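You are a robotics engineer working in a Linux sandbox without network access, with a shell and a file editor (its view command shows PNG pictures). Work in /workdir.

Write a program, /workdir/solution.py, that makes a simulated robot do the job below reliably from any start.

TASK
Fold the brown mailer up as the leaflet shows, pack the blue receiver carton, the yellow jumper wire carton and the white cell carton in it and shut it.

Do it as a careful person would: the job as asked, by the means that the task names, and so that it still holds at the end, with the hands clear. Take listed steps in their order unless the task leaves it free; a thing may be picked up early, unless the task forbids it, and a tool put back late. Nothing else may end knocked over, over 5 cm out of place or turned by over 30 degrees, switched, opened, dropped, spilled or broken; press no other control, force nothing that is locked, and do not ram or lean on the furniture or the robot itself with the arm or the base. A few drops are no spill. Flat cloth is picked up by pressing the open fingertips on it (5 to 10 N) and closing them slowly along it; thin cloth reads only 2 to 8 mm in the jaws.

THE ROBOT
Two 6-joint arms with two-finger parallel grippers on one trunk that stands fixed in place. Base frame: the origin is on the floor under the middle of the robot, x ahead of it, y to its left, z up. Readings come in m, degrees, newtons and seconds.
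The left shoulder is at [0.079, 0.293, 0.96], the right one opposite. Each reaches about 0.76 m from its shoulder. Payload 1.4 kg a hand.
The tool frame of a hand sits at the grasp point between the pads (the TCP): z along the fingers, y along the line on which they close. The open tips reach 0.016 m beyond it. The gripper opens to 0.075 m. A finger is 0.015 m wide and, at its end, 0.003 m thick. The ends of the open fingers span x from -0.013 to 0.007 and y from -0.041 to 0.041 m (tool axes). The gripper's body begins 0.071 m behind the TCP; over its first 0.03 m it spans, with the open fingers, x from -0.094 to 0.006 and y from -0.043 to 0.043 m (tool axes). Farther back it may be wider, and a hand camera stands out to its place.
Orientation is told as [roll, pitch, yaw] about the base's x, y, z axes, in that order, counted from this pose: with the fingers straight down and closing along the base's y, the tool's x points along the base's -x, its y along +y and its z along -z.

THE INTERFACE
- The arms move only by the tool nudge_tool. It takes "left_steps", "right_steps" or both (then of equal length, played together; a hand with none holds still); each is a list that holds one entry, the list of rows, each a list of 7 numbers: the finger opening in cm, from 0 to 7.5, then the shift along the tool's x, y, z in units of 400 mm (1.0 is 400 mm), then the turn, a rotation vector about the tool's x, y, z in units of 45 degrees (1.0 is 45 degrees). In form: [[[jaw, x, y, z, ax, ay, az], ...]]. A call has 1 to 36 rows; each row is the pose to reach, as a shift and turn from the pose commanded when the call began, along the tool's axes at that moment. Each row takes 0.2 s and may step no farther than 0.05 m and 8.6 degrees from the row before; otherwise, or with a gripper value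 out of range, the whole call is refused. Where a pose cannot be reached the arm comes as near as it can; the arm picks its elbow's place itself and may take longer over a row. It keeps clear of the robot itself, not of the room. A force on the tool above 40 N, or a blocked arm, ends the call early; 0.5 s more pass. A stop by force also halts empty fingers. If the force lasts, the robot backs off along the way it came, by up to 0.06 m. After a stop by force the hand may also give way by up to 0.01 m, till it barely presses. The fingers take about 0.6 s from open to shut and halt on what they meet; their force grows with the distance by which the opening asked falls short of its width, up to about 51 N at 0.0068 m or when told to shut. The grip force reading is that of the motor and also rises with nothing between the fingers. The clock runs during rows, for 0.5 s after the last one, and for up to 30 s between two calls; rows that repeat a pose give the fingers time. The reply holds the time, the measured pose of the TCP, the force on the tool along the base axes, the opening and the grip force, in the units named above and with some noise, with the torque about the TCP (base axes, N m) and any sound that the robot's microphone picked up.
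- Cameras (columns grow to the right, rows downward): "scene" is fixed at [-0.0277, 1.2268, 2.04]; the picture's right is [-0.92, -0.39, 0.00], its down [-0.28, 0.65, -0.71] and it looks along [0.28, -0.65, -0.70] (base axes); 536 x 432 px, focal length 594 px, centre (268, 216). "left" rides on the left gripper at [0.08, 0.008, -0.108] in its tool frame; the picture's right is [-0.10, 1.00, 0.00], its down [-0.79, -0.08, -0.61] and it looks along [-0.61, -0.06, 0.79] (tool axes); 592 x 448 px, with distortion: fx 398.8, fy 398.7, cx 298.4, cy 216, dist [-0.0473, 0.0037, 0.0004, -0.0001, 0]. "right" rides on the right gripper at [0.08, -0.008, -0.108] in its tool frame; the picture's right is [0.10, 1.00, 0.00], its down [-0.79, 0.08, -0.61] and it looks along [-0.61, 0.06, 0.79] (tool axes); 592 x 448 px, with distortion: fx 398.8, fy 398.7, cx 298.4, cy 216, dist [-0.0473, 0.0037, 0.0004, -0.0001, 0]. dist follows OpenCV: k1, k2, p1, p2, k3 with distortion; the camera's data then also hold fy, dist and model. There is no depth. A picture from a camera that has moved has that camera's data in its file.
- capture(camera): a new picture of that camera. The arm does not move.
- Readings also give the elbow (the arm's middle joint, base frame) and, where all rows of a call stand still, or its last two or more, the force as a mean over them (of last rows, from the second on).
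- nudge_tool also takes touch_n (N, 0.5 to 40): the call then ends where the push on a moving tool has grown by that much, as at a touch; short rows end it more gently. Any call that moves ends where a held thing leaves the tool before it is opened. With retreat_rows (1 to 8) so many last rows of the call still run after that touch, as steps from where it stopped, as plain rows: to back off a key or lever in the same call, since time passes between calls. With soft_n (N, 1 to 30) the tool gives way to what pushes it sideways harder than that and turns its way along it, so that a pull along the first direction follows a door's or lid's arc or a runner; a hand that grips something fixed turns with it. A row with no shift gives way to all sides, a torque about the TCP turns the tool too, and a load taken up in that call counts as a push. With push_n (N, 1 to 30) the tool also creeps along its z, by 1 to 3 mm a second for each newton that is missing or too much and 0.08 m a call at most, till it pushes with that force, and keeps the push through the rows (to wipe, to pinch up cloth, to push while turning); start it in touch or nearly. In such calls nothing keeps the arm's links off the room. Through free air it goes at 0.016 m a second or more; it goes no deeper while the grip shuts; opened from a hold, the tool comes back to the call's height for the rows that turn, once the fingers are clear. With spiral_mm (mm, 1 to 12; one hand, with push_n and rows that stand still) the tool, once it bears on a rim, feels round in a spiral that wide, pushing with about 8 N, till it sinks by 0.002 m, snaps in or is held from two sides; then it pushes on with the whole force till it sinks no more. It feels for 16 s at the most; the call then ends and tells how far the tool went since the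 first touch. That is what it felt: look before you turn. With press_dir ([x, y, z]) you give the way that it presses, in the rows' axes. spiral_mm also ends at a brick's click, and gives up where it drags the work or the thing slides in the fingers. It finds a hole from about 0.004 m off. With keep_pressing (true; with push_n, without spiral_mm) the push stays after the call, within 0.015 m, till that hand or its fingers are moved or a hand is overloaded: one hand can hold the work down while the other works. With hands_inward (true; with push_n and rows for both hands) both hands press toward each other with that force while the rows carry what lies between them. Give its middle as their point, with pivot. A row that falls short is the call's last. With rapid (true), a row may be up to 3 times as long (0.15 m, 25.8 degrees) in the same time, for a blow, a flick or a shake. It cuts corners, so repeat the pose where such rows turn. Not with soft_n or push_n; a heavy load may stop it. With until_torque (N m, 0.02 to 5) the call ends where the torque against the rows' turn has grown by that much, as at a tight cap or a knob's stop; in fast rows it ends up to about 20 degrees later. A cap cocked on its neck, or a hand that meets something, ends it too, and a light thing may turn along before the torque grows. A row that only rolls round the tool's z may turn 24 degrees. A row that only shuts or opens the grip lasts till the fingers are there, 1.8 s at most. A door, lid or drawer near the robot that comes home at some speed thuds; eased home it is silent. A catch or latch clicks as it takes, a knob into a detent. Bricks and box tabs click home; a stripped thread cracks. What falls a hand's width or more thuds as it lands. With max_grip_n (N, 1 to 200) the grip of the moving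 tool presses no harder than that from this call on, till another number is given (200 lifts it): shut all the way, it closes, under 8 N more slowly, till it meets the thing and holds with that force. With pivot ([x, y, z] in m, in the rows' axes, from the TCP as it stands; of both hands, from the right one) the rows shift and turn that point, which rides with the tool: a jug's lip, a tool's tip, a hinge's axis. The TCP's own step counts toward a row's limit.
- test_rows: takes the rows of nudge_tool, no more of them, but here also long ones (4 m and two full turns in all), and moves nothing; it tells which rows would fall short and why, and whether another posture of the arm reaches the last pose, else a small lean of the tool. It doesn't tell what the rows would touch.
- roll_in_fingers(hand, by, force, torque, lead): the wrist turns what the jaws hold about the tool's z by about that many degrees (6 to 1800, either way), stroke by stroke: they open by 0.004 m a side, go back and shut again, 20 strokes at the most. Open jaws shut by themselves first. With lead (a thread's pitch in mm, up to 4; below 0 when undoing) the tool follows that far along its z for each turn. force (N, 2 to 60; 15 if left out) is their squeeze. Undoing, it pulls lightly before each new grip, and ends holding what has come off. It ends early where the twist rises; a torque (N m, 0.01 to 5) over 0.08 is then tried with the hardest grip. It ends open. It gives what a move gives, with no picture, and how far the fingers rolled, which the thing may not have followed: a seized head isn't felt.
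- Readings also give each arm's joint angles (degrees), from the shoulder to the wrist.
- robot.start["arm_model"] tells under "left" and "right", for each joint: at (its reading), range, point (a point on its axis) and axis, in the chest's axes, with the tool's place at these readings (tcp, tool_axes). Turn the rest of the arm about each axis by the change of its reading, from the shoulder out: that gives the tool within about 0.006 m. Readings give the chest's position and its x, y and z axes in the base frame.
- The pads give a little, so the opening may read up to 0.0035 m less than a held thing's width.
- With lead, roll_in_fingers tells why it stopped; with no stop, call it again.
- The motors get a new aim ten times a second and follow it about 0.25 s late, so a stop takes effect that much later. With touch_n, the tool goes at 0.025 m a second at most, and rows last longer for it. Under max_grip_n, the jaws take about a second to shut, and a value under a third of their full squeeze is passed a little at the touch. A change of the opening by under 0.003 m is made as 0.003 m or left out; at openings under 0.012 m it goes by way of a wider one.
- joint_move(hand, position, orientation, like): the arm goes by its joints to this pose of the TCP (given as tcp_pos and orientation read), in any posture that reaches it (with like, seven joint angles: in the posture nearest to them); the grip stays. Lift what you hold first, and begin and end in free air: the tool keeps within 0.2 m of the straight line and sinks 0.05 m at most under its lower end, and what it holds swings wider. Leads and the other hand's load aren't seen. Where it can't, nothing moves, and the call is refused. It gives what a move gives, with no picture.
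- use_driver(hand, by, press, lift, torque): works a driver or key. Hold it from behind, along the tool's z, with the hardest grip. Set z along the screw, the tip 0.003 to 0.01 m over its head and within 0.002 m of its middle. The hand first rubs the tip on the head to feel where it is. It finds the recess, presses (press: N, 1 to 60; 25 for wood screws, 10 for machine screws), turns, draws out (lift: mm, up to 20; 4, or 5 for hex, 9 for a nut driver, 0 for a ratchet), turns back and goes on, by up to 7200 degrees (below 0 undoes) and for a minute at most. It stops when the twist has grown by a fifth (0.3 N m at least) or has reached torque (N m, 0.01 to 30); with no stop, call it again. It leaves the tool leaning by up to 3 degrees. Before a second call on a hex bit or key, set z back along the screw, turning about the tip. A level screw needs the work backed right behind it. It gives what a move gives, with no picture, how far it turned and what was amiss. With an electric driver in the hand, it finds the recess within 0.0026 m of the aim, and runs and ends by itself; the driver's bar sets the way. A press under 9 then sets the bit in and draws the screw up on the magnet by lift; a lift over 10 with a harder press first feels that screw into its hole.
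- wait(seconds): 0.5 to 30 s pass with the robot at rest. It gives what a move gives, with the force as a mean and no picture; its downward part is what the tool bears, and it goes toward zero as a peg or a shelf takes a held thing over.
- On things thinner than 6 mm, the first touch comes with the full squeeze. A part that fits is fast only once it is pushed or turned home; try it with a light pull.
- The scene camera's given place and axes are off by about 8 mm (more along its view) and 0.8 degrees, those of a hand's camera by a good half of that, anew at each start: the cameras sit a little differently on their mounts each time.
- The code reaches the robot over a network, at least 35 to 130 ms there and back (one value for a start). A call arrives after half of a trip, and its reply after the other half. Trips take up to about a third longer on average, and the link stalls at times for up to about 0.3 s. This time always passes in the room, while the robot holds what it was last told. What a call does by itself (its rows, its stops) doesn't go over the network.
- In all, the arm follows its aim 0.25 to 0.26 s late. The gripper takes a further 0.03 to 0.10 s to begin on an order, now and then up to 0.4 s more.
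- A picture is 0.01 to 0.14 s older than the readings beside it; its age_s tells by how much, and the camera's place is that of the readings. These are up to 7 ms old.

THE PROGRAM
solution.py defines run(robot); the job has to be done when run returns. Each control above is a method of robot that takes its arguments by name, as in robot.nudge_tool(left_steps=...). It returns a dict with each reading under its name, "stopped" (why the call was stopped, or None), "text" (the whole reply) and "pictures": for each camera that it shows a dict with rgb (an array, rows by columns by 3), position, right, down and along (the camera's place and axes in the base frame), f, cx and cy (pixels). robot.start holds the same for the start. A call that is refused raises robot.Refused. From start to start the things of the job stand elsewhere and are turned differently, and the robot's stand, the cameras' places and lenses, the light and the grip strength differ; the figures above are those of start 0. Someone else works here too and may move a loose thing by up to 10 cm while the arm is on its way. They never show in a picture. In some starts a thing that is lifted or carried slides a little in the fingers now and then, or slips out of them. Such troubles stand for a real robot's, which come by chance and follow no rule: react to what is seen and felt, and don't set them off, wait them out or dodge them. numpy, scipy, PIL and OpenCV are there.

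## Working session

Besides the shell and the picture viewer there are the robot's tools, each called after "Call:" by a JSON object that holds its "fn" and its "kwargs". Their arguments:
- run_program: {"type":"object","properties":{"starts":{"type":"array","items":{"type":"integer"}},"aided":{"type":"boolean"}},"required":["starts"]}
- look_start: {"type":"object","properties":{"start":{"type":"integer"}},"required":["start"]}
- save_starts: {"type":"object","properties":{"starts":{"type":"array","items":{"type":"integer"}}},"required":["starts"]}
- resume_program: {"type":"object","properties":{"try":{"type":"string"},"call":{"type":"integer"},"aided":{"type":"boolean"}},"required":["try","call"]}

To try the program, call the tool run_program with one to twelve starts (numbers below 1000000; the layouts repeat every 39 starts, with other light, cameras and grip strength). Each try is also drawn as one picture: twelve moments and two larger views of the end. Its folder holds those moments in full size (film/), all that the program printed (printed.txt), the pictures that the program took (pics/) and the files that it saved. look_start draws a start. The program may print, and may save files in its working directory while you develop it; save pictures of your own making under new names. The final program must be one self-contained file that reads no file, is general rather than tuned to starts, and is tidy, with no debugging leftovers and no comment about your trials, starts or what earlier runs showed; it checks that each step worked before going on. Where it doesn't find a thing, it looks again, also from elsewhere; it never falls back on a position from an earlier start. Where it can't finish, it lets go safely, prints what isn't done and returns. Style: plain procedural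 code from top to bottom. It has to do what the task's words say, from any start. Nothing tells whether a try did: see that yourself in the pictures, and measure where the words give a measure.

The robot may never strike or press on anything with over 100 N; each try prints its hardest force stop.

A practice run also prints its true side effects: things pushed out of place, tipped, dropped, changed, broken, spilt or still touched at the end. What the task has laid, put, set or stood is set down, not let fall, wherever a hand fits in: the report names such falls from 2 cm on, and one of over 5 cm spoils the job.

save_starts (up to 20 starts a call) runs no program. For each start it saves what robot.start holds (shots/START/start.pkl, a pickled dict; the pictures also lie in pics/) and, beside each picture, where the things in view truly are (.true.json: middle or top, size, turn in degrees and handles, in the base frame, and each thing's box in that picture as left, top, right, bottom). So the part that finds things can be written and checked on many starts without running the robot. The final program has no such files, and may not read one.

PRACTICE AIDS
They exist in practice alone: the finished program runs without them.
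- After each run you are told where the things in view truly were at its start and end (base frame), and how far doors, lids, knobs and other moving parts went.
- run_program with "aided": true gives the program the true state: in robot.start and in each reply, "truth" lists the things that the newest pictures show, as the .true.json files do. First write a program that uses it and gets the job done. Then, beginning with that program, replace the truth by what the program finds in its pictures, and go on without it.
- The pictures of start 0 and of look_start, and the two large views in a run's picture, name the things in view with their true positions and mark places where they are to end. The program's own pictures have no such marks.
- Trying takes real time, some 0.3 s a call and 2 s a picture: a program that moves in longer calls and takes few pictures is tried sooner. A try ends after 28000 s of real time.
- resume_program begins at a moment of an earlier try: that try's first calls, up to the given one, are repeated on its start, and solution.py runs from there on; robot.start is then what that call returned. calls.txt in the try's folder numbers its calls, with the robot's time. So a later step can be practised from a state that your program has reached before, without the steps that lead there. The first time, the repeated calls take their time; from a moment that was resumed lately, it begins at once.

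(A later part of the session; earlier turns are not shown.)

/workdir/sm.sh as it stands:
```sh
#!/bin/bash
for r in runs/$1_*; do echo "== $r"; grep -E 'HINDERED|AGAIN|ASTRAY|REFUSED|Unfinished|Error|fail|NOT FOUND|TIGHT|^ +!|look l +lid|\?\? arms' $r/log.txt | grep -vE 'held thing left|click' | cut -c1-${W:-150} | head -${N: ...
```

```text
truly, at the end (base frame, m): brown mailer middle [0.413, 0.101, 0.741], turned -95.0 degrees; blue receiver carton middle [0.699, -0.058, 0.748], turned 132.0 degrees; brown mailer inside top [0.417, 0.101, 0.743], turned -95.0 degrees; yellow jumper wire carton middle [0.38, -0.145, 0.748], turned 12.0 degrees; white cell carton middle [0.673, -0.163, 0.749], turned -166.0 degrees; brown mailer right lid wing middle [0.458, -0.006, 0.857], turned to -0.1 degrees (shut 90.0, open 0.0); brown mailer left inner wall middle [0.425, 0.24, 0.788], turned to 57.8 degrees (shut 90.0, open 0.0); brown mailer left lid wing middle [0.475, 0.199, 0.857], turned to 0.0 degrees (shut 90.0, open 0.0); brown mailer right wall top middle [0.406, 0.014, 0.805], turned to 81.1 degrees (shut 90.0, open 0.0); brown mailer left wall top middle [0.426, 0.254, 0.759], turned to 49.6 degrees (shut 90.0, open 0.0); brown mailer left front ear middle [0.391, 0.191, 0.771], turned to 88.9 degrees (shut 90.0, open 0.0); brown mailer right outer wall middle [0.405, 0.01, 0.773], turned to 89.6 degrees (shut 90.0, open 0.0); brown mailer right inner wall middle [0.406, 0.017, 0.775], turned to 98.2 degrees (shut 90.0, open 0.0); brown mailer left outer wall middle [0.423, 0.222, 0.749], turned to 12.8 degrees (shut 90.0, open 0.0); brown mailer left back ear middle [0.45, 0.185, 0.771], turned to 90.5 degrees (shut 90.0, open 0.0); brown mailer tuck flap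 middle [0.466, 0.096, 0.937], turned to 0.4 degrees (shut 90.0, open 0.0)
truly, parts that move: brown mailer left front ear turns from 90 (shut) to 0 (open) degrees: -0 at the start, -4.6 to 148.6 on the way, 88.9 at the end; brown mailer front wall turns from 90 (shut) to 0 (open) degrees: 0 at the start, 0 to 137.1 on the way, 90.7 at the end; brown mailer right front ear turns from 90 (shut) to 0 (open) degrees: -0 at the start, -1.1 to 149.8 on the way, 89.5 at the end; brown mailer left outer wall turns from 90 (shut) to 0 (open) degrees: -0 at the start, -0 to 90.4 on the way, 12.8 at the end; brown mailer left wall top turns from 90 (shut) to 0 (open) degrees: 0 at the start, -0.1 to 99.5 on the way, 49.6 at the end; brown mailer left inner wall turns from 90 (shut) to 0 (open) degrees: 0 at the start, 0 to 110.8 on the way, 57.8 at the end; brown mailer right inner wall turns from 90 (shut) to 0 (open) degrees: 0 at the start, 0 to 110 on the way, 98.2 at the end; brown mailer right wall top turns from 90 (shut) to 0 (open) degrees: 0 at the start, 0 to 97.9 on the way, 81.1 at the end

start 397: the program ran to its end; ended at 1841 s after 840 calls; force stops 0; side effects: none; picture: runs/120_start397/film.png
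truly, at the start (base frame, m): brown mailer middle [0.398, 0.17, 0.741], turned -115.0 degrees; blue receiver carton middle [0.376, -0.078, 0.748], turned 147.0 degrees; brown mailer inside top [0.401, 0.168, 0.743], turned -115.0 degrees; yellow jumper wire carton middle [0.465, -0.124, 0.748], turned 33.0 degrees; white cell carton middle [0.617, -0.127, 0.749], turned 66.0 degrees; brown mailer right inner wall middle [0.318, -0.005, 0.741], turned to 0.0 degrees (shut 90.0, open 0.0); brown mailer right wall top middle [0.332, 0.027, 0.741], turned to 0.0 degrees (shut 90.0, open 0.0); brown mailer right outer wall middle [0.347, 0.058, 0.741], turned to -0.0 degrees (shut 90.0, open 0.0); brown mailer right front ear middle [0.275, 0.103, 0.741], turned to -0.0 degrees (shut 90.0, open 0.0); brown mailer front wall middle [0.32, 0.205, 0.741], turned to 0.0 degrees (shut 90.0, open 0.0); brown mailer right back ear middle [0.428, 0.034, 0.741], turned to 0.0 degrees (shut 90.0, open 0.0); brown mailer right lid wing middle [0.509, 0.006, 0.741], turned to 0.0 degrees (shut 90.0, open 0.0); brown mailer left front ear middle [0.367, 0.306, 0.741], turned to -0.0 degrees (shut 90.0, open 0.0); brown mailer back wall middle [0.476, 0.134, 0.741], turned to -0.0 degrees (shut 90.0, open 0.0); brown mailer left outer wall middle [0.449, 0.281, 0.741], turned to -0.0 degrees (shut 90.0, open 0.0); brown mailer left wall top middle [0.463, 0.313, 0.741], turned to 0.0 degrees (shut 90.0, open 0.0)
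truly, at the end (base frame, m): brown mailer middle [0.435, 0.149, 0.741], turned -88.0 degrees; brown mailer left wall top middle [0.432, 0.237, 0.805], turned to 89.5 degrees (shut 90.0, open 0.0); brown mailer left outer wall middle [0.432, 0.24, 0.773], turned to 89.6 degrees (shut 90.0, open 0.0); brown mailer left lid wing middle [0.434, 0.229, 0.779], turned to 90.1 degrees (shut 90.0, open 0.0); brown mailer front wall middle [0.381, 0.148, 0.773], turned to 89.4 degrees (shut 90.0, open 0.0); brown mailer tuck flap middle [0.384, 0.148, 0.772], turned to 88.2 degrees (shut 90.0, open 0.0); brown mailer lid middle [0.436, 0.149, 0.802], turned to 91.4 degrees (shut 90.0, open 0.0); brown mailer back wall middle [0.489, 0.151, 0.773], turned to 91.0 degrees (shut 90.0, open 0.0); brown mailer right wall top middle [0.438, 0.062, 0.805], turned to 86.2 degrees (shut 90.0, open 0.0); brown mailer right inner wall middle [0.438, 0.065, 0.774], turned to 93.4 degrees (shut 90.0, open 0.0); brown mailer right outer wall middle [0.438, 0.058, 0.773], turned to 89.6 degrees (shut 90.0, open 0.0); top left desk drawer middle [0.001, -0.406, 0.618], slid to 0.0 (shut 0.0, open 0.33)
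truly, parts that move: brown mailer right inner wall turns from 90 (shut) to 0 (open) degrees: 0 at the start, -0.1 to 110.8 on the way, 93.4 at the end; brown mailer right wall top turns from 90 (shut) to 0 (open) degrees: 0 at the start, 0 to 98.3 on the way, 86.2 at the end; brown mailer right outer wall turns from 90 (shut) to 0 (open) degrees: -0 at the start, -0 to 90.4 on the way, 89.6 at the end; brown mailer right front ear turns from 90 (shut) to 0 (open) degrees: -0 at the start, -9.4 to 146.2 on the way, 89.5 at the end; brown mailer front wall turns from 90 (shut) to 0 (open) degrees: 0 at the start, 0 to 139.5 on the way, 89.4 at the end; brown mailer right back ear turns from 90 (shut) to 0 (open) degrees: 0 at the start, -27.9 to 155.3 on the way, 89.5 at the end; brown mailer right lid wing turns from 90 (shut) to 0 (open) degrees: 0 at the start, -0.6 to 154.3 on the way, 92.1 at the end; brown mailer left front ear turns from 90 (shut) to 0 (open) degrees: -0 at the start, -9.4 to 146.3 on the way, 89.5 at the end

start 398: the program ran to its end; ended at 1724 s after 821 calls; force stops 0; side effects: none; picture: runs/120_start398/film.png
truly, at the start (base frame, m): brown mailer middle [0.325, 0.104, 0.741], turned -52.0 degrees; blue receiver carton middle [0.2, -0.078, 0.748], turned 163.0 degrees; brown mailer inside top [0.328, 0.106, 0.743], turned -52.0 degrees; yellow jumper wire carton middle [0.316, -0.124, 0.748], turned -94.0 degrees; white cell carton middle [0.55, -0.082, 0.749], turned -110.0 degrees; brown mailer back wall middle [0.392, 0.156, 0.741], turned to -0.0 degrees (shut 90.0, open 0.0); brown mailer right front ear middle [0.327, -0.036, 0.741], turned to -0.0 degrees (shut 90.0, open 0.0); brown mailer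 left back ear middle [0.322, 0.243, 0.741], turned to 0.0 degrees (shut 90.0, open 0.0); brown mailer lid middle [0.458, 0.208, 0.741], turned to -0.0 degrees (shut 90.0, open 0.0); brown mailer left outer wall middle [0.249, 0.2, 0.741], turned to -0.0 degrees (shut 90.0, open 0.0); brown mailer left lid wing middle [0.395, 0.289, 0.741], turned to 0.0 degrees (shut 90.0, open 0.0); brown mailer right wall top middle [0.422, -0.02, 0.741], turned to 0.0 degrees (shut 90.0, open 0.0); brown mailer right inner wall middle [0.443, -0.047, 0.741], turned to 0.0 degrees (shut 90.0, open 0.0); brown mailer right outer wall middle [0.4, 0.007, 0.741], turned to -0.0 degrees (shut 90.0, open 0.0); brown mailer right back ear middle [0.459, 0.068, 0.741], turned to 0.0 degrees (shut 90.0, open 0.0); brown mailer left wall top middle [0.227, 0.227, 0.741], turned to 0.0 degrees (shut 90.0, open 0.0)
truly, at the end (base frame, m): brown mailer left wall top middle [0.436, 0.241, 0.805], turned to 89.6 degrees (shut 90.0, open 0.0); brown mailer left outer wall middle [0.436, 0.244, 0.773], turned to 89.6 degrees (shut 90.0, open 0.0); brown mailer left lid wing middle [0.437, 0.232, 0.779], turned to 91.6 degrees (shut 90.0, open 0.0); brown mailer front wall middle [0.384, 0.152, 0.773], turned to 89.4 degrees (shut 90.0, open 0.0); brown mailer tuck flap middle [0.387, 0.152, 0.772], turned to 88.1 degrees (shut 90.0, open 0.0); brown mailer lid middle [0.439, 0.153, 0.802], turned to 91.4 degrees (shut 90.0, open 0.0); brown mailer back wall middle [0.492, 0.155, 0.773], turned to 91.0 degrees (shut 90.0, open 0.0); brown mailer right wall top middle [0.44, 0.066, 0.805], turned to 81.7 degrees (shut 90.0, open 0.0); brown mailer right inner wall middle [0.44, 0.069, 0.775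], turned to 97.8 degrees (shut 90.0, open 0.0); brown mailer right outer wall middle [0.44, 0.062, 0.773], turned to 89.6 degrees (shut 90.0, open 0.0)
truly, parts that move: brown mailer back wall turns from 90 (shut) to 0 (open) degrees: -0 at the start, -0 to 147.2 on the way, 91 at the end; brown mailer right front ear turns from 90 (shut) to 0 (open) degrees: -0 at the start, -1 to 148.6 on the way, 89.5 at the end; brown mailer left back ear turns from 90 (shut) to 0 (open) degrees: 0 at the start, -28.5 to 152.2 on the way, 89.5 at the end; brown mailer lid turns from 90 (shut) to 0 (open) degrees: -0 at the start, -3.9 to 91.5 on the way, 91.4 at the end; brown mailer left outer wall turns from 90 (shut) to 0 (open) degrees: -0 at the start, -0 to 90.4 on the way, 89.6 at the end; brown mailer left lid wing turns from 90 (shut) to 0 (open) degrees: 0 at the start, -2.4 to 154.3 on the way, 91.6 at the end; brown mailer right wall top turns from 90 (shut) to 0 (open) degrees: 0 at the start, 0 to 98.4 on the way, 81.7 at the end; brown mailer right inner wall turns from 90 (shut) to 0 (open) degrees: 0 at the start, -0.1 to 110.5 on the way, 97.8 at the end

start 399: the program ran to its end; ended at 1874 s after 877 calls; force stops 0; side effects: none; picture: runs/120_start399/film.png
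truly, at the start (base frame, m): brown mailer middle [0.342, 0.131, 0.741], turned 12.0 degrees; blue receiver carton middle [0.287, -0.127, 0.748], turned -81.0 degrees; brown mailer inside top [0.341, 0.135, 0.743], turned 12.0 degrees; yellow jumper wire carton middle [0.462, -0.069, 0.748], turned -151.0 degrees; white cell carton middle [0.36, -0.04, 0.749], turned 79.0 degrees; brown mailer back wall middle [0.325, 0.214, 0.741], turned to -0.0 degrees (shut 90.0, open 0.0); brown mailer right back ear middle [0.434, 0.236, 0.741], turned to 0.0 degrees (shut 90.0, open 0.0); brown mailer lid middle [0.308, 0.297, 0.741], turned to -0.0 degrees (shut 90.0, open 0.0); brown mailer left back ear middle [0.216, 0.19, 0.741], turned to 0.0 degrees (shut 90.0, open 0.0); brown mailer right outer wall middle [0.462, 0.156, 0.741], turned to -0.0 degrees (shut 90.0, open 0.0); brown mailer right lid wing middle [0.408, 0.318, 0.741], turned to 0.0 degrees (shut 90.0, open 0.0); brown mailer left outer wall middle [0.222, 0.106, 0.741], turned to -0.0 degrees (shut 90.0, open 0.0); brown mailer front wall middle [0.359, 0.047, 0.741], turned to 0.0 degrees (shut 90.0, open 0.0); brown mailer left lid wing middle [0.207, 0.276, 0.741], turned to 0.0 degrees (shut 90.0, open 0.0); brown mailer right wall top middle [0.496, 0.163, 0.741], turned to 0.0 degrees (shut 90.0, open 0.0); brown mailer right front ear middle [0.468, 0.071, 0.741], turned to -0.0 degrees (shut 90.0, open 0.0)
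truly, at the end (base frame, m): brown mailer middle [0.441, 0.151, 0.741], turned -88.0 degrees; brown mailer left wall top middle [0.438, 0.239, 0.805], turned to 83.6 degrees (shut 90.0, open 0.0); brown mailer left outer wall middle [0.437, 0.242, 0.773], turned to 89.6 degrees (shut 90.0, open 0.0); brown mailer left lid wing middle [0.439, 0.231, 0.779], turned to 89.1 degrees (shut 90.0, open 0.0); brown mailer left inner wall middle [0.438, 0.235, 0.774], turned to 95.7 degrees (shut 90.0, open 0.0); brown mailer front wall middle [0.387, 0.149, 0.773], turned to 89.4 degrees (shut 90.0, open 0.0); brown mailer tuck flap middle [0.39, 0.149, 0.772], turned to 88.2 degrees (shut 90.0, open 0.0); brown mailer lid middle [0.442, 0.151, 0.802], turned to 91.4 degrees (shut 90.0, open 0.0); brown mailer back wall middle [0.495, 0.153, 0.773], turned to 91.0 degrees (shut 90.0, open 0.0); wing nut middle [0.03, -0.602, 0.784], turned 180.0 degrees; brown mailer right wall top middle [0.445, 0.064, 0.805], turned to 81.3 degrees (shut 90.0, open 0.0); steel parts dish middle [0.03, -0.62, 0.781], turned 180.0 degrees; brown mailer right inner wall middle [0.445, 0.067, 0.775], turned to 98.9 degrees (shut 90.0, open 0.0); brown mailer right outer wall middle [0.445, 0.06, 0.773], turned to 89.7 degrees (shut 90.0, open 0.0)
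truly, parts that move: brown mailer back wall turns from 90 (shut) to 0 (open) degrees: -0 at the start, -0.1 to 147.3 on the way, 91 at the end; brown mailer right back ear turns from 90 (shut) to 0 (open) degrees: 0 at the start, -28.9 to 160.1 on the way, 90 at the end; brown mailer lid turns from 90 (shut) to 0 (open) degrees: -0 at the start, -3.8 to 91.5 on the way, 91.4 at the end; brown mailer left back ear turns from 90 (shut) to 0 (open) degrees: 0 at the start, -28.9 to 152.7 on the way, 89.5 at the end; brown mailer right outer wall turns from 90 (shut) to 0 (open) degrees: -0 at the start, -0.9 to 90.4 on the way, 89.7 at the end; brown mailer right lid wing turns from 90 (shut) to 0 (open) degrees: 0 at the start, -0.6 to 153.6 on the way, 91.7 at the end; brown mailer left outer wall turns from 90 (shut) to 0 (open) degrees: -0 at the start, -0 to 90.4 on the way, 89.6 at the end; brown mailer front wall turns from 90 (shut) to 0 (open) degrees: 0 at the start, 0 to 129.8 on the way, 89.4 at the end

start 400: the program ran to its end; ended at 1836 s after 841 calls; force stops 0; side effects: none; picture: runs/120_start400/film.png
truly, at the start (base frame, m): brown mailer middle [0.39, 0.178, 0.741], turned -100.0 degrees; blue receiver carton middle [0.351, -0.116, 0.748], turned -1.0 degrees; brown mailer inside top [0.394, 0.177, 0.743], turned -100.0 degrees; yellow jumper wire carton middle [0.637, -0.116, 0.748], turned -132.0 degrees; white cell carton middle [0.493, -0.138, 0.749], turned -144.0 degrees; brown mailer right inner wall middle [0.357, -0.011, 0.741], turned to 0.0 degrees (shut 90.0, open 0.0); brown mailer right wall top middle [0.363, 0.023, 0.741], turned to 0.0 degrees (shut 90.0, open 0.0); brown mailer right outer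 wall middle [0.369, 0.057, 0.741], turned to -0.0 degrees (shut 90.0, open 0.0); brown mailer right front ear middle [0.288, 0.083, 0.741], turned to -0.0 degrees (shut 90.0, open 0.0); brown mailer front wall middle [0.307, 0.192, 0.741], turned to -0.0 degrees (shut 90.0, open 0.0); brown mailer right back ear middle [0.454, 0.053, 0.741], turned to 0.0 degrees (shut 90.0, open 0.0); brown mailer right lid wing middle [0.54, 0.047, 0.741], turned to 0.0 degrees (shut 90.0, open 0.0); brown mailer left front ear middle [0.327, 0.302, 0.741], turned to -0.0 degrees (shut 90.0, open 0.0); brown mailer back wall middle [0.475, 0.163, 0.741], turned to -0.0 degrees (shut 90.0, open 0.0); brown mailer left outer wall middle [0.412, 0.298, 0.741], turned to -0.0 degrees (shut 90.0, open 0.0); brown mailer left wall top middle [0.418, 0.333, 0.741], turned to 0.0 degrees (shut 90.0, open 0.0)
truly, at the end (base frame, m): brown mailer middle [0.438, 0.149, 0.741], turned -89.0 degrees; brown mailer left wall top middle [0.436, 0.237, 0.804], turned to 90.7 degrees (shut 90.0, open 0.0); brown mailer left outer wall middle [0.436, 0.24, 0.773], turned to 89.6 degrees (shut 90.0, open 0.0); brown mailer left lid wing middle [0.438, 0.228, 0.779], turned to 92.0 degrees (shut 90.0, open 0.0); brown mailer front wall middle [0.383, 0.149, 0.773], turned to 89.4 degrees (shut 90.0, open 0.0); wing nut middle [0.18, -0.602, 0.784], turned -180.0 degrees; brown mailer tuck flap middle [0.386, 0.149, 0.772], turned to 88.2 degrees (shut 90.0, open 0.0); brown mailer lid middle [0.438, 0.149, 0.802], turned to 91.4 degrees (shut 90.0, open 0.0); steel parts dish middle [0.18, -0.62, 0.781], turned 180.0 degrees; brown mailer back wall middle [0.491, 0.15, 0.773], turned to 91.0 degrees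 (shut 90.0, open 0.0); brown mailer right wall top middle [0.439, 0.062, 0.805], turned to 82.7 degrees (shut 90.0, open 0.0); top left desk drawer middle [0.051, -0.406, 0.618], slid to 0.0 (shut 0.0, open 0.33); brown mailer right inner wall middle [0.439, 0.065, 0.774], turned to 96.7 degrees (shut 90.0, open 0.0); brown mailer right outer wall middle [0.439, 0.058, 0.773], turned to 89.6 degrees (shut 90.0, open 0.0)
truly, parts that move: brown mailer right inner wall turns from 90 (shut) to 0 (open) degrees: 0 at the start, 0 to 108.6 on the way, 96.7 at the end; brown mailer right wall top turns from 90 (shut) to 0 (open) degrees: 0 at the start, -0.1 to 98.1 on the way, 82.7 at the end; brown mailer right outer wall turns from 90 (shut) to 0 (open) degrees: -0 at the start, -0 to 90.4 on the way, 89.6 at the end; brown mailer right front ear turns from 90 (shut) to 0 (open) degrees: -0 at the start, -7.7 to 149 on the way, 89.5 at the end; brown mailer front wall turns from 90 (shut) to 0 (open) degrees: -0 at the start, -0 to 138.6 on the way, 89.4 at the end; brown mailer right back ear turns from 90 (shut) to 0 (open) degrees: 0 at the start, -29.3 to 158.8 on the way, 89.6 at the end; brown mailer right lid wing turns from 90 (shut) to 0 (open) degrees: 0 at the start, -1.4 to 152.7 on the way, 91.1 at the end; brown mailer left front ear turns from 90 (shut) to 0 (open) degrees: -0 at the start, -7.7 to 149.9 on the way, 89.5 at the end

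start 401: the program ran to its end; ended at 2013 s after 929 calls; force stops 0; side effects: none; picture: runs/120_start401/film.png
truly, at the start (base frame, m): brown mailer middle [0.33, 0.249, 0.741], turned -75.0 degrees; blue receiver carton middle [0.238, -0.09, 0.748], turned 96.0 degrees; brown mailer inside top [0.333, 0.25, 0.743], turned -75.0 degrees; yellow jumper wire carton middle [0.428, -0.085, 0.748], turned 46.0 degrees; white cell carton middle [0.342, -0.123, 0.749], turned 144.0 degrees; brown mailer back wall middle [0.412, 0.271, 0.741], turned to -0.0 degrees (shut 90.0, open 0.0); brown mailer left back ear middle [0.382, 0.378, 0.741], turned to 0.0 degrees (shut 90.0, open 0.0); brown mailer left outer wall middle [0.298, 0.367, 0.741], turned to -0.0 degrees (shut 90.0, open 0.0); brown mailer lid middle [0.493, 0.292, 0.741], turned to -0.0 degrees (shut 90.0, open 0.0); brown mailer left lid wing middle [0.467, 0.391, 0.741], turned to 0.0 degrees (shut 90.0, open 0.0); brown mailer left wall top middle [0.289, 0.401, 0.741], turned to 0.0 degrees (shut 90.0, open 0.0); brown mailer front wall middle [0.247, 0.227, 0.741], turned to 0.0 degrees (shut 90.0, open 0.0); brown mailer right back ear middle [0.439, 0.163, 0.741], turned to 0.0 degrees (shut 90.0, open 0.0); brown mailer left inner wall middle [0.28, 0.434, 0.741], turned to 0.0 degrees (shut 90.0, open 0.0); brown mailer left front ear middle [0.22, 0.335, 0.741], turned to -0.0 degrees (shut 90.0, open 0.0); brown mailer right outer wall middle [0.361, 0.13, 0.741], turned to -0.0 degrees (shut 90.0, open 0.0)
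truly, at the end (base frame, m): brown mailer left wall top middle [0.438, 0.236, 0.804], turned to 90.6 degrees (shut 90.0, open 0.0); brown mailer left outer wall middle [0.438, 0.239, 0.773], turned to 89.6 degrees (shut 90.0, open 0.0); brown mailer left lid wing middle [0.44, 0.228, 0.779], turned to 89.6 degrees (shut 90.0, open 0.0); brown mailer left inner wall middle [0.438, 0.232, 0.773], turned to 88.8 degrees (shut 90.0, open 0.0); brown mailer front wall middle [0.386, 0.146, 0.773], turned to 89.4 degrees (shut 90.0, open 0.0); brown mailer tuck flap middle [0.389, 0.147, 0.772], turned to 88.2 degrees (shut 90.0, open 0.0); brown mailer lid middle [0.441, 0.148, 0.802], turned to 91.4 degrees (shut 90.0, open 0.0); brown mailer back wall middle [0.494, 0.15, 0.773], turned to 91.0 degrees (shut 90.0, open 0.0); brown mailer right wall top middle [0.443, 0.06, 0.805], turned to 81.0 degrees (shut 90.0, open 0.0); brown mailer right lid wing middle [0.444, 0.069, 0.779], turned to 90.4 degrees (shut 90.0, open 0.0); brown mailer right inner wall middle [0.443, 0.064, 0.775], turned to 98.3 degrees (shut 90.0, open 0.0); brown mailer right outer wall middle [0.443, 0.057, 0.773], turned to 89.6 degrees (shut 90.0, open 0.0)
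truly, parts that move: brown mailer back wall turns from 90 (shut) to 0 (open) degrees: -0 at the start, -0 to 148 on the way, 91 at the end; brown mailer left back ear turns from 90 (shut) to 0 (open) degrees: 0 at the start, -32.3 to 152.8 on the way, 89.5 at the end; brown mailer left outer wall turns from 90 (shut) to 0 (open) degrees: -0 at the start, -0 to 90.4 on the way, 89.6 at the end; brown mailer lid turns from 90 (shut) to 0 (open) degrees: -0 at the start, -4.6 to 91.5 on the way, 91.4 at the end; brown mailer left lid wing turns from 90 (shut) to 0 (open) degrees: 0 at the start, -0.5 to 150.6 on the way, 89.6 at the end; brown mailer left wall top turns from 90 (shut) to 0 (open) degrees: 0 at the start, 0 to 99.2 on the way, 90.6 at the end; brown mailer front wall turns from 90 (shut) to 0 (open) degrees: 0 at the start, 0 to 137.2 on the way, 89.4 at the end; brown mailer right back ear turns from 90 (shut) to 0 (open) degrees: 0 at the start, -32.3 to 161.1 on the way, 90 at the end

start 402: the program ran to its end; ended at 1595 s after 733 calls; force stops 0; side effects: none; picture: runs/120_start402/film.png
truly, at the start (base frame, m): brown mailer middle [0.456, 0.081, 0.741], turned -66.0 degrees; blue receiver carton middle [0.471, -0.203, 0.748], turned 117.0 degrees; brown mailer inside top [0.46, 0.082, 0.743], turned -66.0 degrees; yellow jumper wire carton middle [0.624, -0.142, 0.748], turned -103.0 degrees; white cell carton middle [0.742, -0.035, 0.749], turned 88.0 degrees; brown mailer left front ear middle [0.334, 0.149, 0.741], turned to -0.0 degrees (shut 90.0, open 0.0); brown mailer left outer wall middle [0.407, 0.193, 0.741], turned to -0.0 degrees (shut 90.0, open 0.0); brown mailer left wall top middle [0.393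, 0.225, 0.741], turned to 0.0 degrees (shut 90.0, open 0.0); brown mailer left inner wall middle [0.379, 0.256, 0.741], turned to 0.0 degrees (shut 90.0, open 0.0); brown mailer front wall middle [0.378, 0.046, 0.741], turned to 0.0 degrees (shut 90.0, open 0.0); brown mailer right front ear middle [0.424, -0.055, 0.741], turned to -0.0 degrees (shut 90.0, open 0.0); brown mailer left back ear middle [0.488, 0.216, 0.741], turned to 0.0 degrees (shut 90.0, open 0.0); brown mailer back wall middle [0.534, 0.115, 0.741], turned to -0.0 degrees (shut 90.0, open 0.0); brown mailer right outer wall middle [0.505, -0.032, 0.741], turned to -0.0 degrees (shut 90.0, open 0.0); brown mailer right wall top middle [0.519, -0.064, 0.741], turned to 0.0 degrees (shut 90.0, open 0.0); brown mailer right inner wall middle [0.533, -0.095, 0.741], turned to 0.0 degrees (shut 90.0, open 0.0)
truly, at the end (base frame, m): brown mailer middle [0.439, 0.15, 0.741], turned -89.0 degrees; brown mailer left wall top middle [0.437, 0.237, 0.804], turned to 92.6 degrees (shut 90.0, open 0.0); brown mailer left outer wall middle [0.437, 0.241, 0.773], turned to 89.6 degrees (shut 90.0, open 0.0); brown mailer left lid wing middle [0.438, 0.229, 0.779], turned to 91.8 degrees (shut 90.0, open 0.0); brown mailer front wall middle [0.385, 0.148, 0.773], turned to 89.4 degrees (shut 90.0, open 0.0); brown mailer tuck flap middle [0.388, 0.149, 0.772], turned to 88.2 degrees (shut 90.0, open 0.0); brown mailer lid middle [0.439, 0.15, 0.802], turned to 91.4 degrees (shut 90.0, open 0.0); brown mailer back wall middle [0.492, 0.151, 0.773], turned to 91.0 degrees (shut 90.0, open 0.0); brown mailer right wall top middle [0.441, 0.062, 0.805], turned to 81.4 degrees (shut 90.0, open 0.0); top left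 desk drawer middle [0.101, -0.506, 0.618], slid to 0.0 (shut 0.0, open 0.33); brown mailer right inner wall middle [0.441, 0.066, 0.775], turned to 97.9 degrees (shut 90.0, open 0.0); brown mailer right outer wall middle [0.441, 0.059, 0.773], turned to 89.6 degrees (shut 90.0, open 0.0); steel parts dish middle [0.23, -0.72, 0.781], turned 180.0 degrees
truly, parts that move: brown mailer left front ear turns from 90 (shut) to 0 (open) degrees: -0 at the start, -7.8 to 147.7 on the way, 89.5 at the end; brown mailer left outer wall turns from 90 (shut) to 0 (open) degrees: -0 at the start, -0.8 to 90.4 on the way, 89.6 at the end; brown mailer left wall top turns from 90 (shut) to 0 (open) degrees: 0 at the start, 0 to 99.4 on the way, 92.6 at the end; brown mailer left inner wall turns from 90 (shut) to 0 (open) degrees: 0 at the start, 0 to 105.1 on the way, 86.8 at the end; brown mailer front wall turns from 90 (shut) to 0 (open) degrees: 0 at the start, 0 to 138.7 on the way, 89.4 at the end; brown mailer right front ear turns from 90 (shut) to 0 (open) degrees: -0 at the start, -7.8 to 145.4 on the way, 89.5 at the end; brown mailer left back ear turns from 90 (shut) to 0 (open) degrees: 0 at the start, -28.4 to 152 on the way, 89.5 at the end; brown mailer back wall turns from 90 (shut) to 0 (open) degrees: -0 at the start, -0 to 147.2 on the way, 91 at the end
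```

```bash
cd /workdir; ./sm.sh 120 | cut -c1-170; sed -n '/CK right/,$p' runs/120_start396/log.txt | grep -v "^  fit" | cut -c1-190 | head -90
```

```text
== runs/120_start391
ASTRAY right [ 0.4  1.7 -3.4  1.2 -0.1  0.2]
ASTRAY right [-0.   1.6 -2.8  1.3  0.1 -0.2]
look l  lid=95/nan tuck=94/nan  moved [-1.  0.]
blue est [ 3. 45.] -1|yellow est [  2. -52.] 2|white est [ -0. -11.] 1|CK parked 880
== runs/120_start392
look l  lid=95/nan tuck=83/nan  moved [ 0. -1.]
blue est [-2. 47.] 3|yellow est [  2. -47.] 0|white est [ 3. -3.] 1|CK parked 797
== runs/120_start393
look l  lid=96/nan tuck=107/nan  moved [-4.  1.]
blue est [ 0. 49.] 0|yellow est [ -2. -47.] -3|white est [-0. -4.] 1|CK parked 712
== runs/120_start394
look l  lid=96/nan tuck=82/nan  moved [-0. -1.]
blue est [ 5. 49.] 1|yellow est [  1. -48.] 3|white est [ 3. -6.] 1|CK parked 802
== runs/120_start395
look l  lid=96/nan tuck=83/nan  moved [-2. -0.]
blue est [-2. 50.] 2|yellow est [ -1. -47.] -1|white est [ 1. -2.] 1|CK parked 727
== runs/120_start396
AGAIN fold_back_ear
  ! 474 stopped in row 2 (left hand): the force on the tool passed its limit at 40 N (the readings are from after the stop); the commanded pose is now
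HINDERED latch stopped in row 2 (left hand): the force on the tool passed its limit at 40 N (the readings are from after the stop); the commanded pose
AGAIN latch
AGAIN latch
AGAIN latch
AGAIN latch
    raise Unfinished(f"the mailer's panel '{panels[0]}' doesn't stay folded")
<run_path>.Unfinished: the mailer's panel 'inner-' doesn't stay folded
fail 
CK astride- 649
== runs/120_start397
ASTRAY right [ 0.8 -1.5  2.8 -0.9 -0.1  0.4]
look l  lid=95/nan tuck=110/nan  moved [-0. -1.]
blue est [-1. 47.] 4|yellow est [  6. -44.] 2|white est [ 2. -1.] 1|CK parked 840
== runs/120_start398
look l  lid=95/nan tuck=93/nan  moved [ 3. -0.]
blue est [-3. 49.] 0|yellow est [  0. -46.] 2|white est [ 2. -2.] 2|CK parked 821
== runs/120_start399
look l  lid=95/nan tuck=83/nan  moved [-2.  1.]
blue est [ 0. 47.] 1|yellow est [  1. -47.] -2|white est [ 2. -4.] 0|CK parked 877
== runs/120_start400
TIGHT way right 2 0.009
look l  lid=95/nan tuck=97/nan  moved [ 1. -1.]
blue est [ 1. 44.] 0|yellow est [ -2. -53.] -1|white est [-3. -8.] 1|CK parked 841
== runs/120_start401
TIGHT way right 2 0.011
look l  lid=95/nan tuck=83/nan  moved [-1.  1.]
blue est [-1. 44.] 0|yellow est [  5. -49.] 4|white est [-3. -8.] 1|CK parked 929
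== runs/120_start402
look l  lid=95/nan tuck=83/nan  moved [0. 0.]
blue est [-1. 52.] 3|yellow est [  4. -47.] 0|white est [-2. -4.] 2|CK parked 733
CK right 377
look l    moved [-2.  7.]
    l at [35.7 60.  33.2] goal [29.3 59.6 30. ] dq [ 0.5  1.1 -0.9  0.   1.1  1.3] F [-4.5, 1.9, 4.4]
flap 
look l  back ear-=92/nan back=89/nan  moved [ 1. -4.]
    l at [-28.6  60.8  36.7] goal [-27.4  60.5  36. ] dq [ 0.7  0.9 -0.3  1.8 -1.2  1.3] F [-0.4, 1.7, 0.6]
flap 
look l  front ear-=87/nan back ear-=89/nan back=89/nan  moved [3. 0.]
CK ears- 436
    l at [ -0.6 182.6  21.8] goal [  0.  182.6  24.4] dq [ 0.3 -1.8  0.5 -0.5  0.6  0.6] F [4.5, 3.3, -3.0]
under 
look l  outer-=42/nan  moved [ 1. -2.]
CK lifted- 450
    l at [24.1 69.9 81.2] goal [22.9 75.6 78. ] dq [ 0.2  1.7 -0.9  1.9  1.8 -1. ] F [-5.7, 2.8, 3.4]
r75 
    l at [24.  78.  19.2] goal [22.9 77.6 19.4] dq [-0.3  1.6  1.2  0.8 -1.1 -0.9] F [-0.4, -1.4, 4.9]
r155 
j13  w [0.0139, 0.0027] clicks 0
  ! 474 stopped in row 2 (left hand): the force on the tool passed its limit at 40 N (the readings are from after the stop); the commanded pose is now the measured one stopped in row 2 (left
HINDERED latch stopped in row 2 (left hand): the force on the tool passed its limit at 40 N (the readings are from after the stop); the commanded pose is now the measured one
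look l  inner-=27/nan top-=3/nan outer-=52/nan  moved [5. 2.]
AGAIN latch
look l    moved [ 3. -4.]
    l at [22.4 75.3 77.9] goal [22.9 75.6 78. ] dq [ 0.3  1.4 -1.6  1.7  1.  -0.8] F [-5.6, 3.3, 0.2]
r75 
    l at [18.3 82.3 15.2] goal [22.9 77.6 19.4] dq [-0.2  1.3  0.6 -0.9 -1.2 -0.1] F [-0.6, -0.8, 5.3]
r155 
j13  w [0.0125, 0.0027] clicks 0
pinched  w [0.0021, 0.0027] clicks 0
CK astride- 531
hard  w [0.0021, 0.0747] clicks 0
palm  w [0.0025, 0.0747] clicks 0
eased  w [0.0036, 0.0747] clicks 0
hard  w [0.0021, 0.0747] clicks 0
palm  w [0.0027, 0.0747] clicks 0
eased  w [0.0038, 0.0747] clicks 0
hard  w [0.0021, 0.0747] clicks 0
palm  w [0.0021, 0.0747] clicks 0
eased  w [0.003, 0.0747] clicks 0
hard  w [0.0021, 0.0747] clicks 0
palm  w [0.0025, 0.0747] clicks 0
eased  w [0.0046, 0.0747] clicks 0
look l  inner-=12/nan top-=-1/nan outer-=55/nan  moved [2. 8.]
AGAIN latch
look l    moved [-3.  1.]
    l at [23.8 74.1 78.5] goal [22.9 75.6 78. ] dq [ 0.3  1.2 -0.9  1.1  1.2 -0.7] F [-5.7, 3.2, 1.5]
r75 
    l at [21.9 77.  18.9] goal [22.9 77.6 19.4] dq [-0.6  1.3  0.7 -1.1 -1.2 -1. ] F [-0.6, -2.0, 4.2]
r155 
j13  w [0.0129, 0.0027] clicks 0
pinched  w [0.0021, 0.0027] clicks 0
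CK astride- 591
hard  w [0.0021, 0.0747] clicks 0
palm  w [0.0025, 0.0747] clicks 0
eased  w [0.0036, 0.0747] clicks 0
hard  w [0.0021, 0.0747] clicks 0
palm  w [0.0027, 0.0747] clicks 0
eased  w [0.0047, 0.0747] clicks 0
hard  w [0.0021, 0.0747] clicks 0
palm  w [0.0021, 0.0747] clicks 0
eased  w [0.0029, 0.0747] clicks 0
hard  w [0.0021, 0.0747] clicks 0
palm  w [0.0027, 0.0747] clicks 0
eased  w [0.0047, 0.0747] clicks 0
look l  inner-=85/nan top-=25/nan outer-=16/nan  moved [-4.  4.]
AGAIN latch
look l    moved [-0. -3.]
    l at [23.4 75.1 77.1] goal [22.9 75.6 78. ] dq [ 0.4  1.  -1.2  1.6  1.2 -0.8] F [-6.1, 3.6, 1.7]
r75 
    l at [20.4 76.7 16.9] goal [22.9 77.6 19.4] dq [-0.7  1.   0.8 -1.5 -1.  -1.1] F [-0.5, -1.1, 3.3]
r155 
j13  w [0.0122, 0.0029] clicks 0
pinched  w [0.0021, 0.0029] clicks 0
CK astride- 649
hard  w [0.0021, 0.0747] clicks 0
palm  w [0.0025, 0.0747] clicks 0
eased  w [0.004, 0.0747] clicks 0
hard  w [0.0021, 0.0747] clicks 0
palm  w [0.0027, 0.0747] clicks 0
eased  w [0.0044, 0.0747] clicks 0
hard  w [0.0021, 0.0747] clicks 0
palm  w [0.0023, 0.0747] clicks 0
eased  w [0.003, 0.0747] clicks 0
hard  w [0.0021, 0.0747] clicks 0
palm  w [0.0027, 0.0747] clicks 0
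eased  w [0.0049, 0.0747] clicks 0
look l  inner-=72/nan top-=36/nan outer-=14/nan  moved [-2.  3.]
AGAIN latch
Traceback (most recent call last):
  File "solution.py", line 2456, in stages
```

```bash
cd /workdir && cat src/e_sides.py
```

```text
# --------------------------------------------------------------- the sides
# Here the lid points ahead.

HOLDS = {"right": ((0.435, 0.155, 0.066), (0.44, 0.15, 0.044)), "left": ((0.42, 0.10, 0.044), (0.44, 0.15, 0.044))}
ROLLED = {"front ear": 89.5, "back ear": 89.5, "outer": 89.6, "top": 84.0, "inner": 96.0}


def way_on(hand, bench, direction):
    return bench[:3, :3] @ mirror(hand) @ direction


def beside(hand, jaw=0.0):
    travel(hand, hand_at(hand, bench_of(), (0, 0.22, 0.12), 45, -15), jaw)


def pinch(hand, pose, force=200):
    """Shuts the jaws and tells how thick the thing between them is."""
    move({hand: [pose]}, jaw=0.0, rest=5, max_grip_n=force)
    return world["reply"][hand + "_grip_width"]


def flap_stage(hand, bench, hinge, end, angle, radius, height, lean, pitch):
    """The shut fingers on the outside of a flap whose crease stands upright at the far (+1) or near (-1) end."""
    cos, sin = np.cos(np.radians(angle)), np.sin(np.radians(angle))
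    proud = 0.0035 + 0.005 * abs(cos)
    point = end * (0.054 - radius * sin + proud * cos), hinge + radius * cos + proud * sin, height
    return hand_at(hand, bench, point, lean, pitch), way_on(hand, bench, (-end * cos, -sin, 0)), 0.0


def fold_flap(hand, stage, approach, top):
    """Folds a flap well past square and holds it there, so that it springs back to about square."""
    go(hand, *approach, jaw=0.0, speed=0.12, rest=1)
    settle(hand)
    go(hand, stage(-10)[0], speed=0.08)
    swing(hand, [stage(angle) for angle in np.linspace(5, top, 12)], 1.5, 6)
    mark("flap", hand)
    ask("wait", seconds=20)
    go(hand, *[stage(angle)[0] for angle in np.linspace(top - 10, 62, 6)], backed_off(stage(62)[0], 0.07), speed=0.08)


def fold_back_ear(hand):
    """Folds the back ear in from the side, under the wing."""
    def stage(angle):
        height = np.interp(angle, (0, 80), (0.02, 0.03))
        give = 0.001 if world["rolled"] else np.interp(angle, (-10, 25, 70, 120), (0.006, 0.003, 0.004, 0.009))
        return flap_stage(hand, shifted(bench, give * bench[:3, 0]), 0.0873, 1, angle,
                          np.interp(angle, (-35, -10), (0.045, 0.037)), height,
                          np.interp(angle, (0, 90), (60, 52)), np.interp(angle, (0, 50, 130), (-5, -15, -40)))

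    bench = held_for(hand)
    beside(hand)
    fold_flap(hand, stage, [backed_off(stage(-35)[0], 0.07), stage(-35)[0]], 149 if world["rolled"] else 168)
    world["angles"]["back ear" + SIGN[hand]] = 92.0


def fold_front_ear(hand):
    def stage(angle):
        return flap_stage(hand, bench, 0.0873, -1, angle, 0.037, 0.036, 28, np.interp(angle, (-20, 20, 90, 140), (-22, -27, -20, -12)))

    bench = held_for(hand)
    travel(hand, hand_at(hand, bench, (-0.05, 0.17, 0.12), 30, -25), 0.0)
    fold_flap(hand, stage, [shifted(stage(-20)[0], 0.045 * Z), stage(-20)[0]], 147)
    world["angles"]["front ear" + SIGN[hand]] = 90.0


def right_back_wall(hand):
    """Pushes the back wall upright from behind, under the wing."""
    def at(ahead, out=0.075):
        return hand_at(hand, bench, (ahead, out, 0.034), 70, -2, 0, (0.0065, 0, 0))

    bench = held_for(hand)
    beside(hand)
    go(hand, hand_at(hand, bench, (0.02, 0.19, 0.09), 50, -10), at(0.085, 0.16), at(0.085), jaw=0.0, rest=1)
    settle(hand)
    go(hand, at(0.062), (at(0.055), way_on(hand, bench, (-2, 0, 0))), speed=0.03, rest=2)
    mark("upright", hand)
    go(hand, at(0.07), at(0.075, 0.10), speed=0.03)
    go(hand, at(0.075, 0.16), hand_at(hand, bench, (0.02, 0.20, 0.09), 30, -5))
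    world["angles"]["back"] = 87.0


def roll_stage(hand, bench, outer, rolled, lean, jaw=None, outside=None):
    """The inner fingertip on the inner wall, which has rolled so far on the outer wall."""
    def toward(angle):
        return np.array([np.cos(np.radians(angle)), np.sin(np.radians(angle))])

    total = outer + rolled
    radius = np.interp(rolled, (100, 150), (0.042, 0.054))
    out, up = (np.array([0.0909, 0.0015]) + 0.063 * toward(outer) + 0.0067 * toward(outer + min(rolled, 90))
               + radius * toward(total) + 0.0025 * toward(total - 90))
    jaw = outside - out - 0.001 if jaw is None else jaw
    ahead, pitch = (np.interp(total, (60, 150), ends) for ends in ((0, 0.02), (-25, -44)))
    pose = hand_at(hand, bench, (ahead, out, up), lean, pitch, 0, (0.004, -jaw / 2 - 0.001, 0))
    return pose, across(hand, bench, min(total, 185)), jaw


def palm_press(hand, bench, force, lean=0.0):
    """The pose astride a rolled wall in which the palm bears on its top, and the wrench for that."""
    pose = hand_at(hand, bench, (0.023, 0.087, 0.011), lean, -44)
    return pose, np.r_[-force * Z, np.cross(pose[:3, :3] @ (0.006, 0, -0.085), -force * Z)]


def tilt_under(hand, bench):
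    """Has the holding hand tilt the mailer, and slips the outer finger under the raised edge of the side wall."""
    def low(out, up):
        return hand_at(hand, bench, (0, 0.2203 + out, up), 38, -20, 0, (0, 0.025, 0))

    holder, grip = OTHER[hand], arms[OTHER[hand]]["goal"]
    edge = bench @ frame(origin=mirror(holder) @ (0, 0.0909, 0))
    tilted = edge @ frame(spin(X, 6.5 * SIDE[holder]), 0.003 * Z) @ np.linalg.inv(edge) @ grip
    travel(hand, low(0.014, 0.06), 0.05, rest=2)
    go(hand, low(0.014, 0.009), rest=1)
    settle(hand)
    go(holder, grip, blend(grip, tilted, 0.5), tilted, speed=0.02, rest=2)
    go(hand, low(-0.018, 0.009), speed=0.04, rest=1)
    go(holder, blend(grip, tilted, 0.5), grip, (grip, -8 * Z), speed=0.02, rest=1)
    mark("under", hand)


def lift_side(hand):
    """Swings a side wall up by its cut edge."""
    def lifted(angle, out=0.0):
        return hand_at(hand, bench, on_arc(0.0909, 0.111 + out, angle, 0, 0.0015), 48, -20, 0, (0, 0.025, 0))

    bench = held_for(hand)
    if angle_of("outer" + SIGN[hand]) < 10:
        tilt_under(hand, bench)
    else:
        travel(hand, lifted(10, 0.05), 0.05)
    go(hand, *[(lifted(a), across(hand, bench, a)) for a in np.linspace(10, 88, 12)], speed=0.08, rest=2)
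    go(hand, *[lifted(a) for a in np.linspace(88, 35, 6)], lifted(35, 0.045), speed=0.1)
    world["angles"]["outer" + SIGN[hand]] = 60.0
    world["clicks"] = 0


def roll_side(hand):
    """Rolls the inner wall down over the ears and pinches the two walls together."""
    def stage(*values):
        return roll_stage(hand, bench, *values)

    bench = held_for(hand)
    first = stage(30, 0, 55, 0)[0]
    travel(hand, shifted(backed_off(first, 0.06), 0.02 * Z), 0.0)
    go(hand, backed_off(first, 0.04), rest=1)
    go(hand, first, speed=0.08)
    force = swing(hand, [stage(45, 0, 55, 0), stage(60, 0, 48, 0), stage(75, 0, 40, 0), stage(90, 0, 35, 0),
                         stage(90, 15, 30, 0.015), stage(90, 30, 25, 0.02), stage(90, 45, 20, 0.03),
                         stage(90, 60, 15, 0.045), stage(90, 75, 8, 0.06)], 1, 6)
    mark("r75", hand)
    swing(hand, [stage(90, rolled, 0, None, outside) for rolled, outside in
                 ((90, 0.108), (105, 0.108), (120, 0.104), (135, 0.097), (150, 0.095), (155, 0.095))], force, 8)
    mark("r155", hand)
    astride = palm_press(hand, bench, 0)[0]
    for jaw in (0.027, 0.02, 0.013):
        go(hand, (shifted(astride, way_on(hand, bench, (0, 0.004 - jaw / 2, 0))), -2 * Z), jaw=jaw, rest=2)
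    fine("j13")
    pinch(hand, astride)
    aside = (true_pose(hand) - astride)[:3, 3] @ bench[:3, 1]
    world["box"] = shifted(world["box"], aside * bench[:3, 1])
    go(hand, palm_press(hand, bench_of(), 5), rest=1)
    fine("pinched")


def latch(hand):
    """Rolls a side wall and presses it down with the palm till its tabs click into their slots."""
    roll_side(hand)
    checkpoint("astride" + SIGN[hand])
    free_front()
    bench = bench_of()
    for lean, press, squeeze in ((-5, 20, 10), (-7, 23, 14), (-2, 23, 5), (-5, 23, 8)):
        pinch(hand, palm_press(hand, bench, 0))
        fine("hard")
        go(hand, palm_press(hand, bench, press, lean), rest=2)
        fine("palm")
        pinch(hand, palm_press(hand, bench, press, lean), squeeze)
        fine("eased")
        if world["clicks"]:
            pinch(hand, palm_press(hand, bench, 18), 20)
            fine("home")
            world["rolled"].append(hand)
            world["angles"].update({name + SIGN[hand]: angle for name, angle in ROLLED.items()}, front=89.0, back=89.0)
            break
    astride = palm_press(hand, bench, 0)[0]
    go(hand, astride, rest=1)
    go(hand, shifted(astride, 0.005 * Z), jaw=0.03, rest=3)
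    go(hand, backed_off(shifted(astride, 0.03 * Z), 0.05), hand_at(hand, bench, (-0.06, 0.13, 0.13), 5, -30), speed=0.12)


def front_grip(hand, box, out, rise=0.0):
    """The hand astride the front wall, so far to its own side."""
    wall = box @ frame(spin(Z, 90)) @ frame(spin(Y, -2), (-0.054, 0, 0))
    return hand_at(hand, wall, (0, out + 0.4 * rise, 0.038 + rise), 0, -40, -90)


def reaches_front(hand, out, *boxes):
    return all(fits(hand, front_grip(hand, box, out, rise), 4) for box in boxes for rise in (0, 0.075))


def hold_front(hand, x, y, out=0.044):
    """Pinches the front wall and takes the mailer to a place."""
    travel(hand, front_grip(hand, world["box"], out, 0.075), 0.036)
    grip = front_grip(hand, world["box"], out)
    go(hand, grip, speed=0.1, rest=1)
    settle(hand)
    world["holder"] = hand
    if not 0.0012 < pinch(hand, grip, 30) < 0.006:
        raise Hindered("the front wall isn't between the fingers")
    carry(hand, x, y)


def carry(hand, x, y):
    """Slides the mailer in the hand to a place, with its lid ahead, and holds it down there."""
    box, target = world["box"], flat_frame(x, y, -np.pi / 2)
    grip = np.linalg.inv(box) @ arms[hand]["goal"]
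    shares = np.linspace(0, 1, 3 + int(gap(box, target)[1] / 10))
    path = [frame(blend(box, target, share)[:3, :3], blend(box, target, share ** 2)[:3, 3]) for share in shares]
    go(hand, *[shifted(stop @ grip, 0.004 * Z) for stop in path], speed=0.06, rest=1)
    settle(hand)
    go(hand, target @ grip, (target @ grip, -8 * Z), speed=0.03, rest=2)
    world.update(box=target, place=np.array([x, y]))


def bring_mailer(x, y, out):
    """Takes the mailer to a place with whichever hand can do that, and lets go."""
    boxes = world["box"], flat_frame(x, y, -np.pi / 2)
    ways = [(hand, aside) for hand in HANDS for aside in (out, 0.01, -0.03) if reaches_front(hand, aside, *boxes)]
    hand, out = (ways or [("left", out)])[0]
    travel_round(OTHER[hand], park_pose(OTHER[hand]))
    hold_front(hand, x, y, out)
    free_front()
    look(hand)


def free_front():
    hand, world["holder"] = world["holder"], None
    if hand:
        pose = arms[hand]["goal"]
        go(hand, pose, rest=1)
        go(hand, pose, jaw=0.036, rest=2)
        go(hand, backed_off(shifted(pose, 0.03 * Z), 0.07), speed=0.12)
        stand_by(hand)


def stands_at(x, y, within, degrees):
    distance, angle = gap(world["box"], flat_frame(x, y, -np.pi / 2))
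    return distance < within and angle < degrees


def held_for(hand):
    """Has the other hand hold the mailer where this hand's work is within reach; gives the bench frame."""
    x, y, out = HOLDS[hand][len(world["rolled"]) == 2]
    for _ in range(4):
        gripping = world["holder"] == OTHER[hand] and world["reply"][OTHER[hand] + "_grip_width"] > 0.0008
        if gripping and stands_at(x, y, 0.02, 7):
            return bench_of()
        if world["holder"]:
            free_front()
            look(hand)
        if not stands_at(x, y, 0.2, 30) or not reaches_front(OTHER[hand], out, world["box"]):
            bring_mailer(x, y, 0.01)
        hold_front(OTHER[hand], x, y, out)
        stand_by(hand)
        look(hand)
    raise Hindered("the mailer can't be brought to the work place")


def fold_side(hand):
    sign = SIGN[hand]
    work(hand, fold_back_ear, ("back ear" + sign, "back"), 68)
    work(hand, fold_front_ear, ("front ear" + sign, "back ear" + sign, "back"), 68)
    checkpoint("ears" + sign)
    if not world["rolled"]:
        work(hand, right_back_wall, ("back",), 81)
    work(hand, lift_side, ("outer" + sign,), 35)
    checkpoint("lifted" + sign)
    work(hand, latch, ("inner" + sign, "top" + sign, "outer" + sign), done=lambda: hand in world["rolled"])
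```

```bash
cd /workdir && ls runs/120_start396/ | grep png | sed -n '/s04[0-9]/,$p' | tr '\n' ' '; sed -n '468,480p' runs/120_start396/calls.txt | cut -c1-200
```

```text
s040_flap_s.png s041_look_l.png s041_look_s.png s042_flap_s.png s043_look_l.png s043_look_s.png s044_under_s.png s045_look_l.png s045_look_s.png s046_r75_s.png s047_r155_s.png s048_look_l.png s048_look_s.png s049_look_l.png s049_look_s.png s050_r75_s.png s051_r155_s.png s052_look_l.png s052_look_s.png s053_look_l.png s053_look_s.png s054_r75_s.png s055_r155_s.png s056_look_l.png s056_look_s.png s057_look_l.png s057_look_s.png s058_r75_s.png s059_r155_s.png s060_look_l.png s060_look_s.png s061_fail_s.png s062_fail_l.png s063_fail_r.png 468 1074.8 s nudge_tool
469 1075.8 s nudge_tool
470 1075.9 s capture
471 1077.1 s nudge_tool
472 1078.3 s nudge_tool
473 1079.5 s nudge_tool
474 1080.3 s nudge_tool
475 1081.1 s joint_move
476 1081.9 s joint_move
477 1082.9 s nudge_tool
478 1083.6 s joint_move
479 1084.4 s joint_move
480 1085.6 s nudge_tool
```

```bash
cd /workdir && cd runs/120_start396 && python3 - <<'EOF'
import cv2,numpy as np
fs='s045_look_l s046_r75_s s047_r155_s s048_look_l s049_look_l s050_r75_s s051_r155_s s052_look_l s061_fail_s'.split()
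out=[]
for f in fs:
    im=cv2.imread(f+'.png')
    if f.endswith('_s'): im=cv2.resize(im[130:280,130:330],(480,360),interpolation=cv2.INTER_CUBIC)
    else: im=cv2.resize(im,(480,360))
    cv2.putText(im,f,(4,14),0,0.5,(0,255,255),1); out.append(im)
cv2.imwrite('/workdir/v/a.png',np.vstack([np.hstack(out[i:i+3]) for i in (0,3,6)]))
EOF
```

```text
(no output)
```

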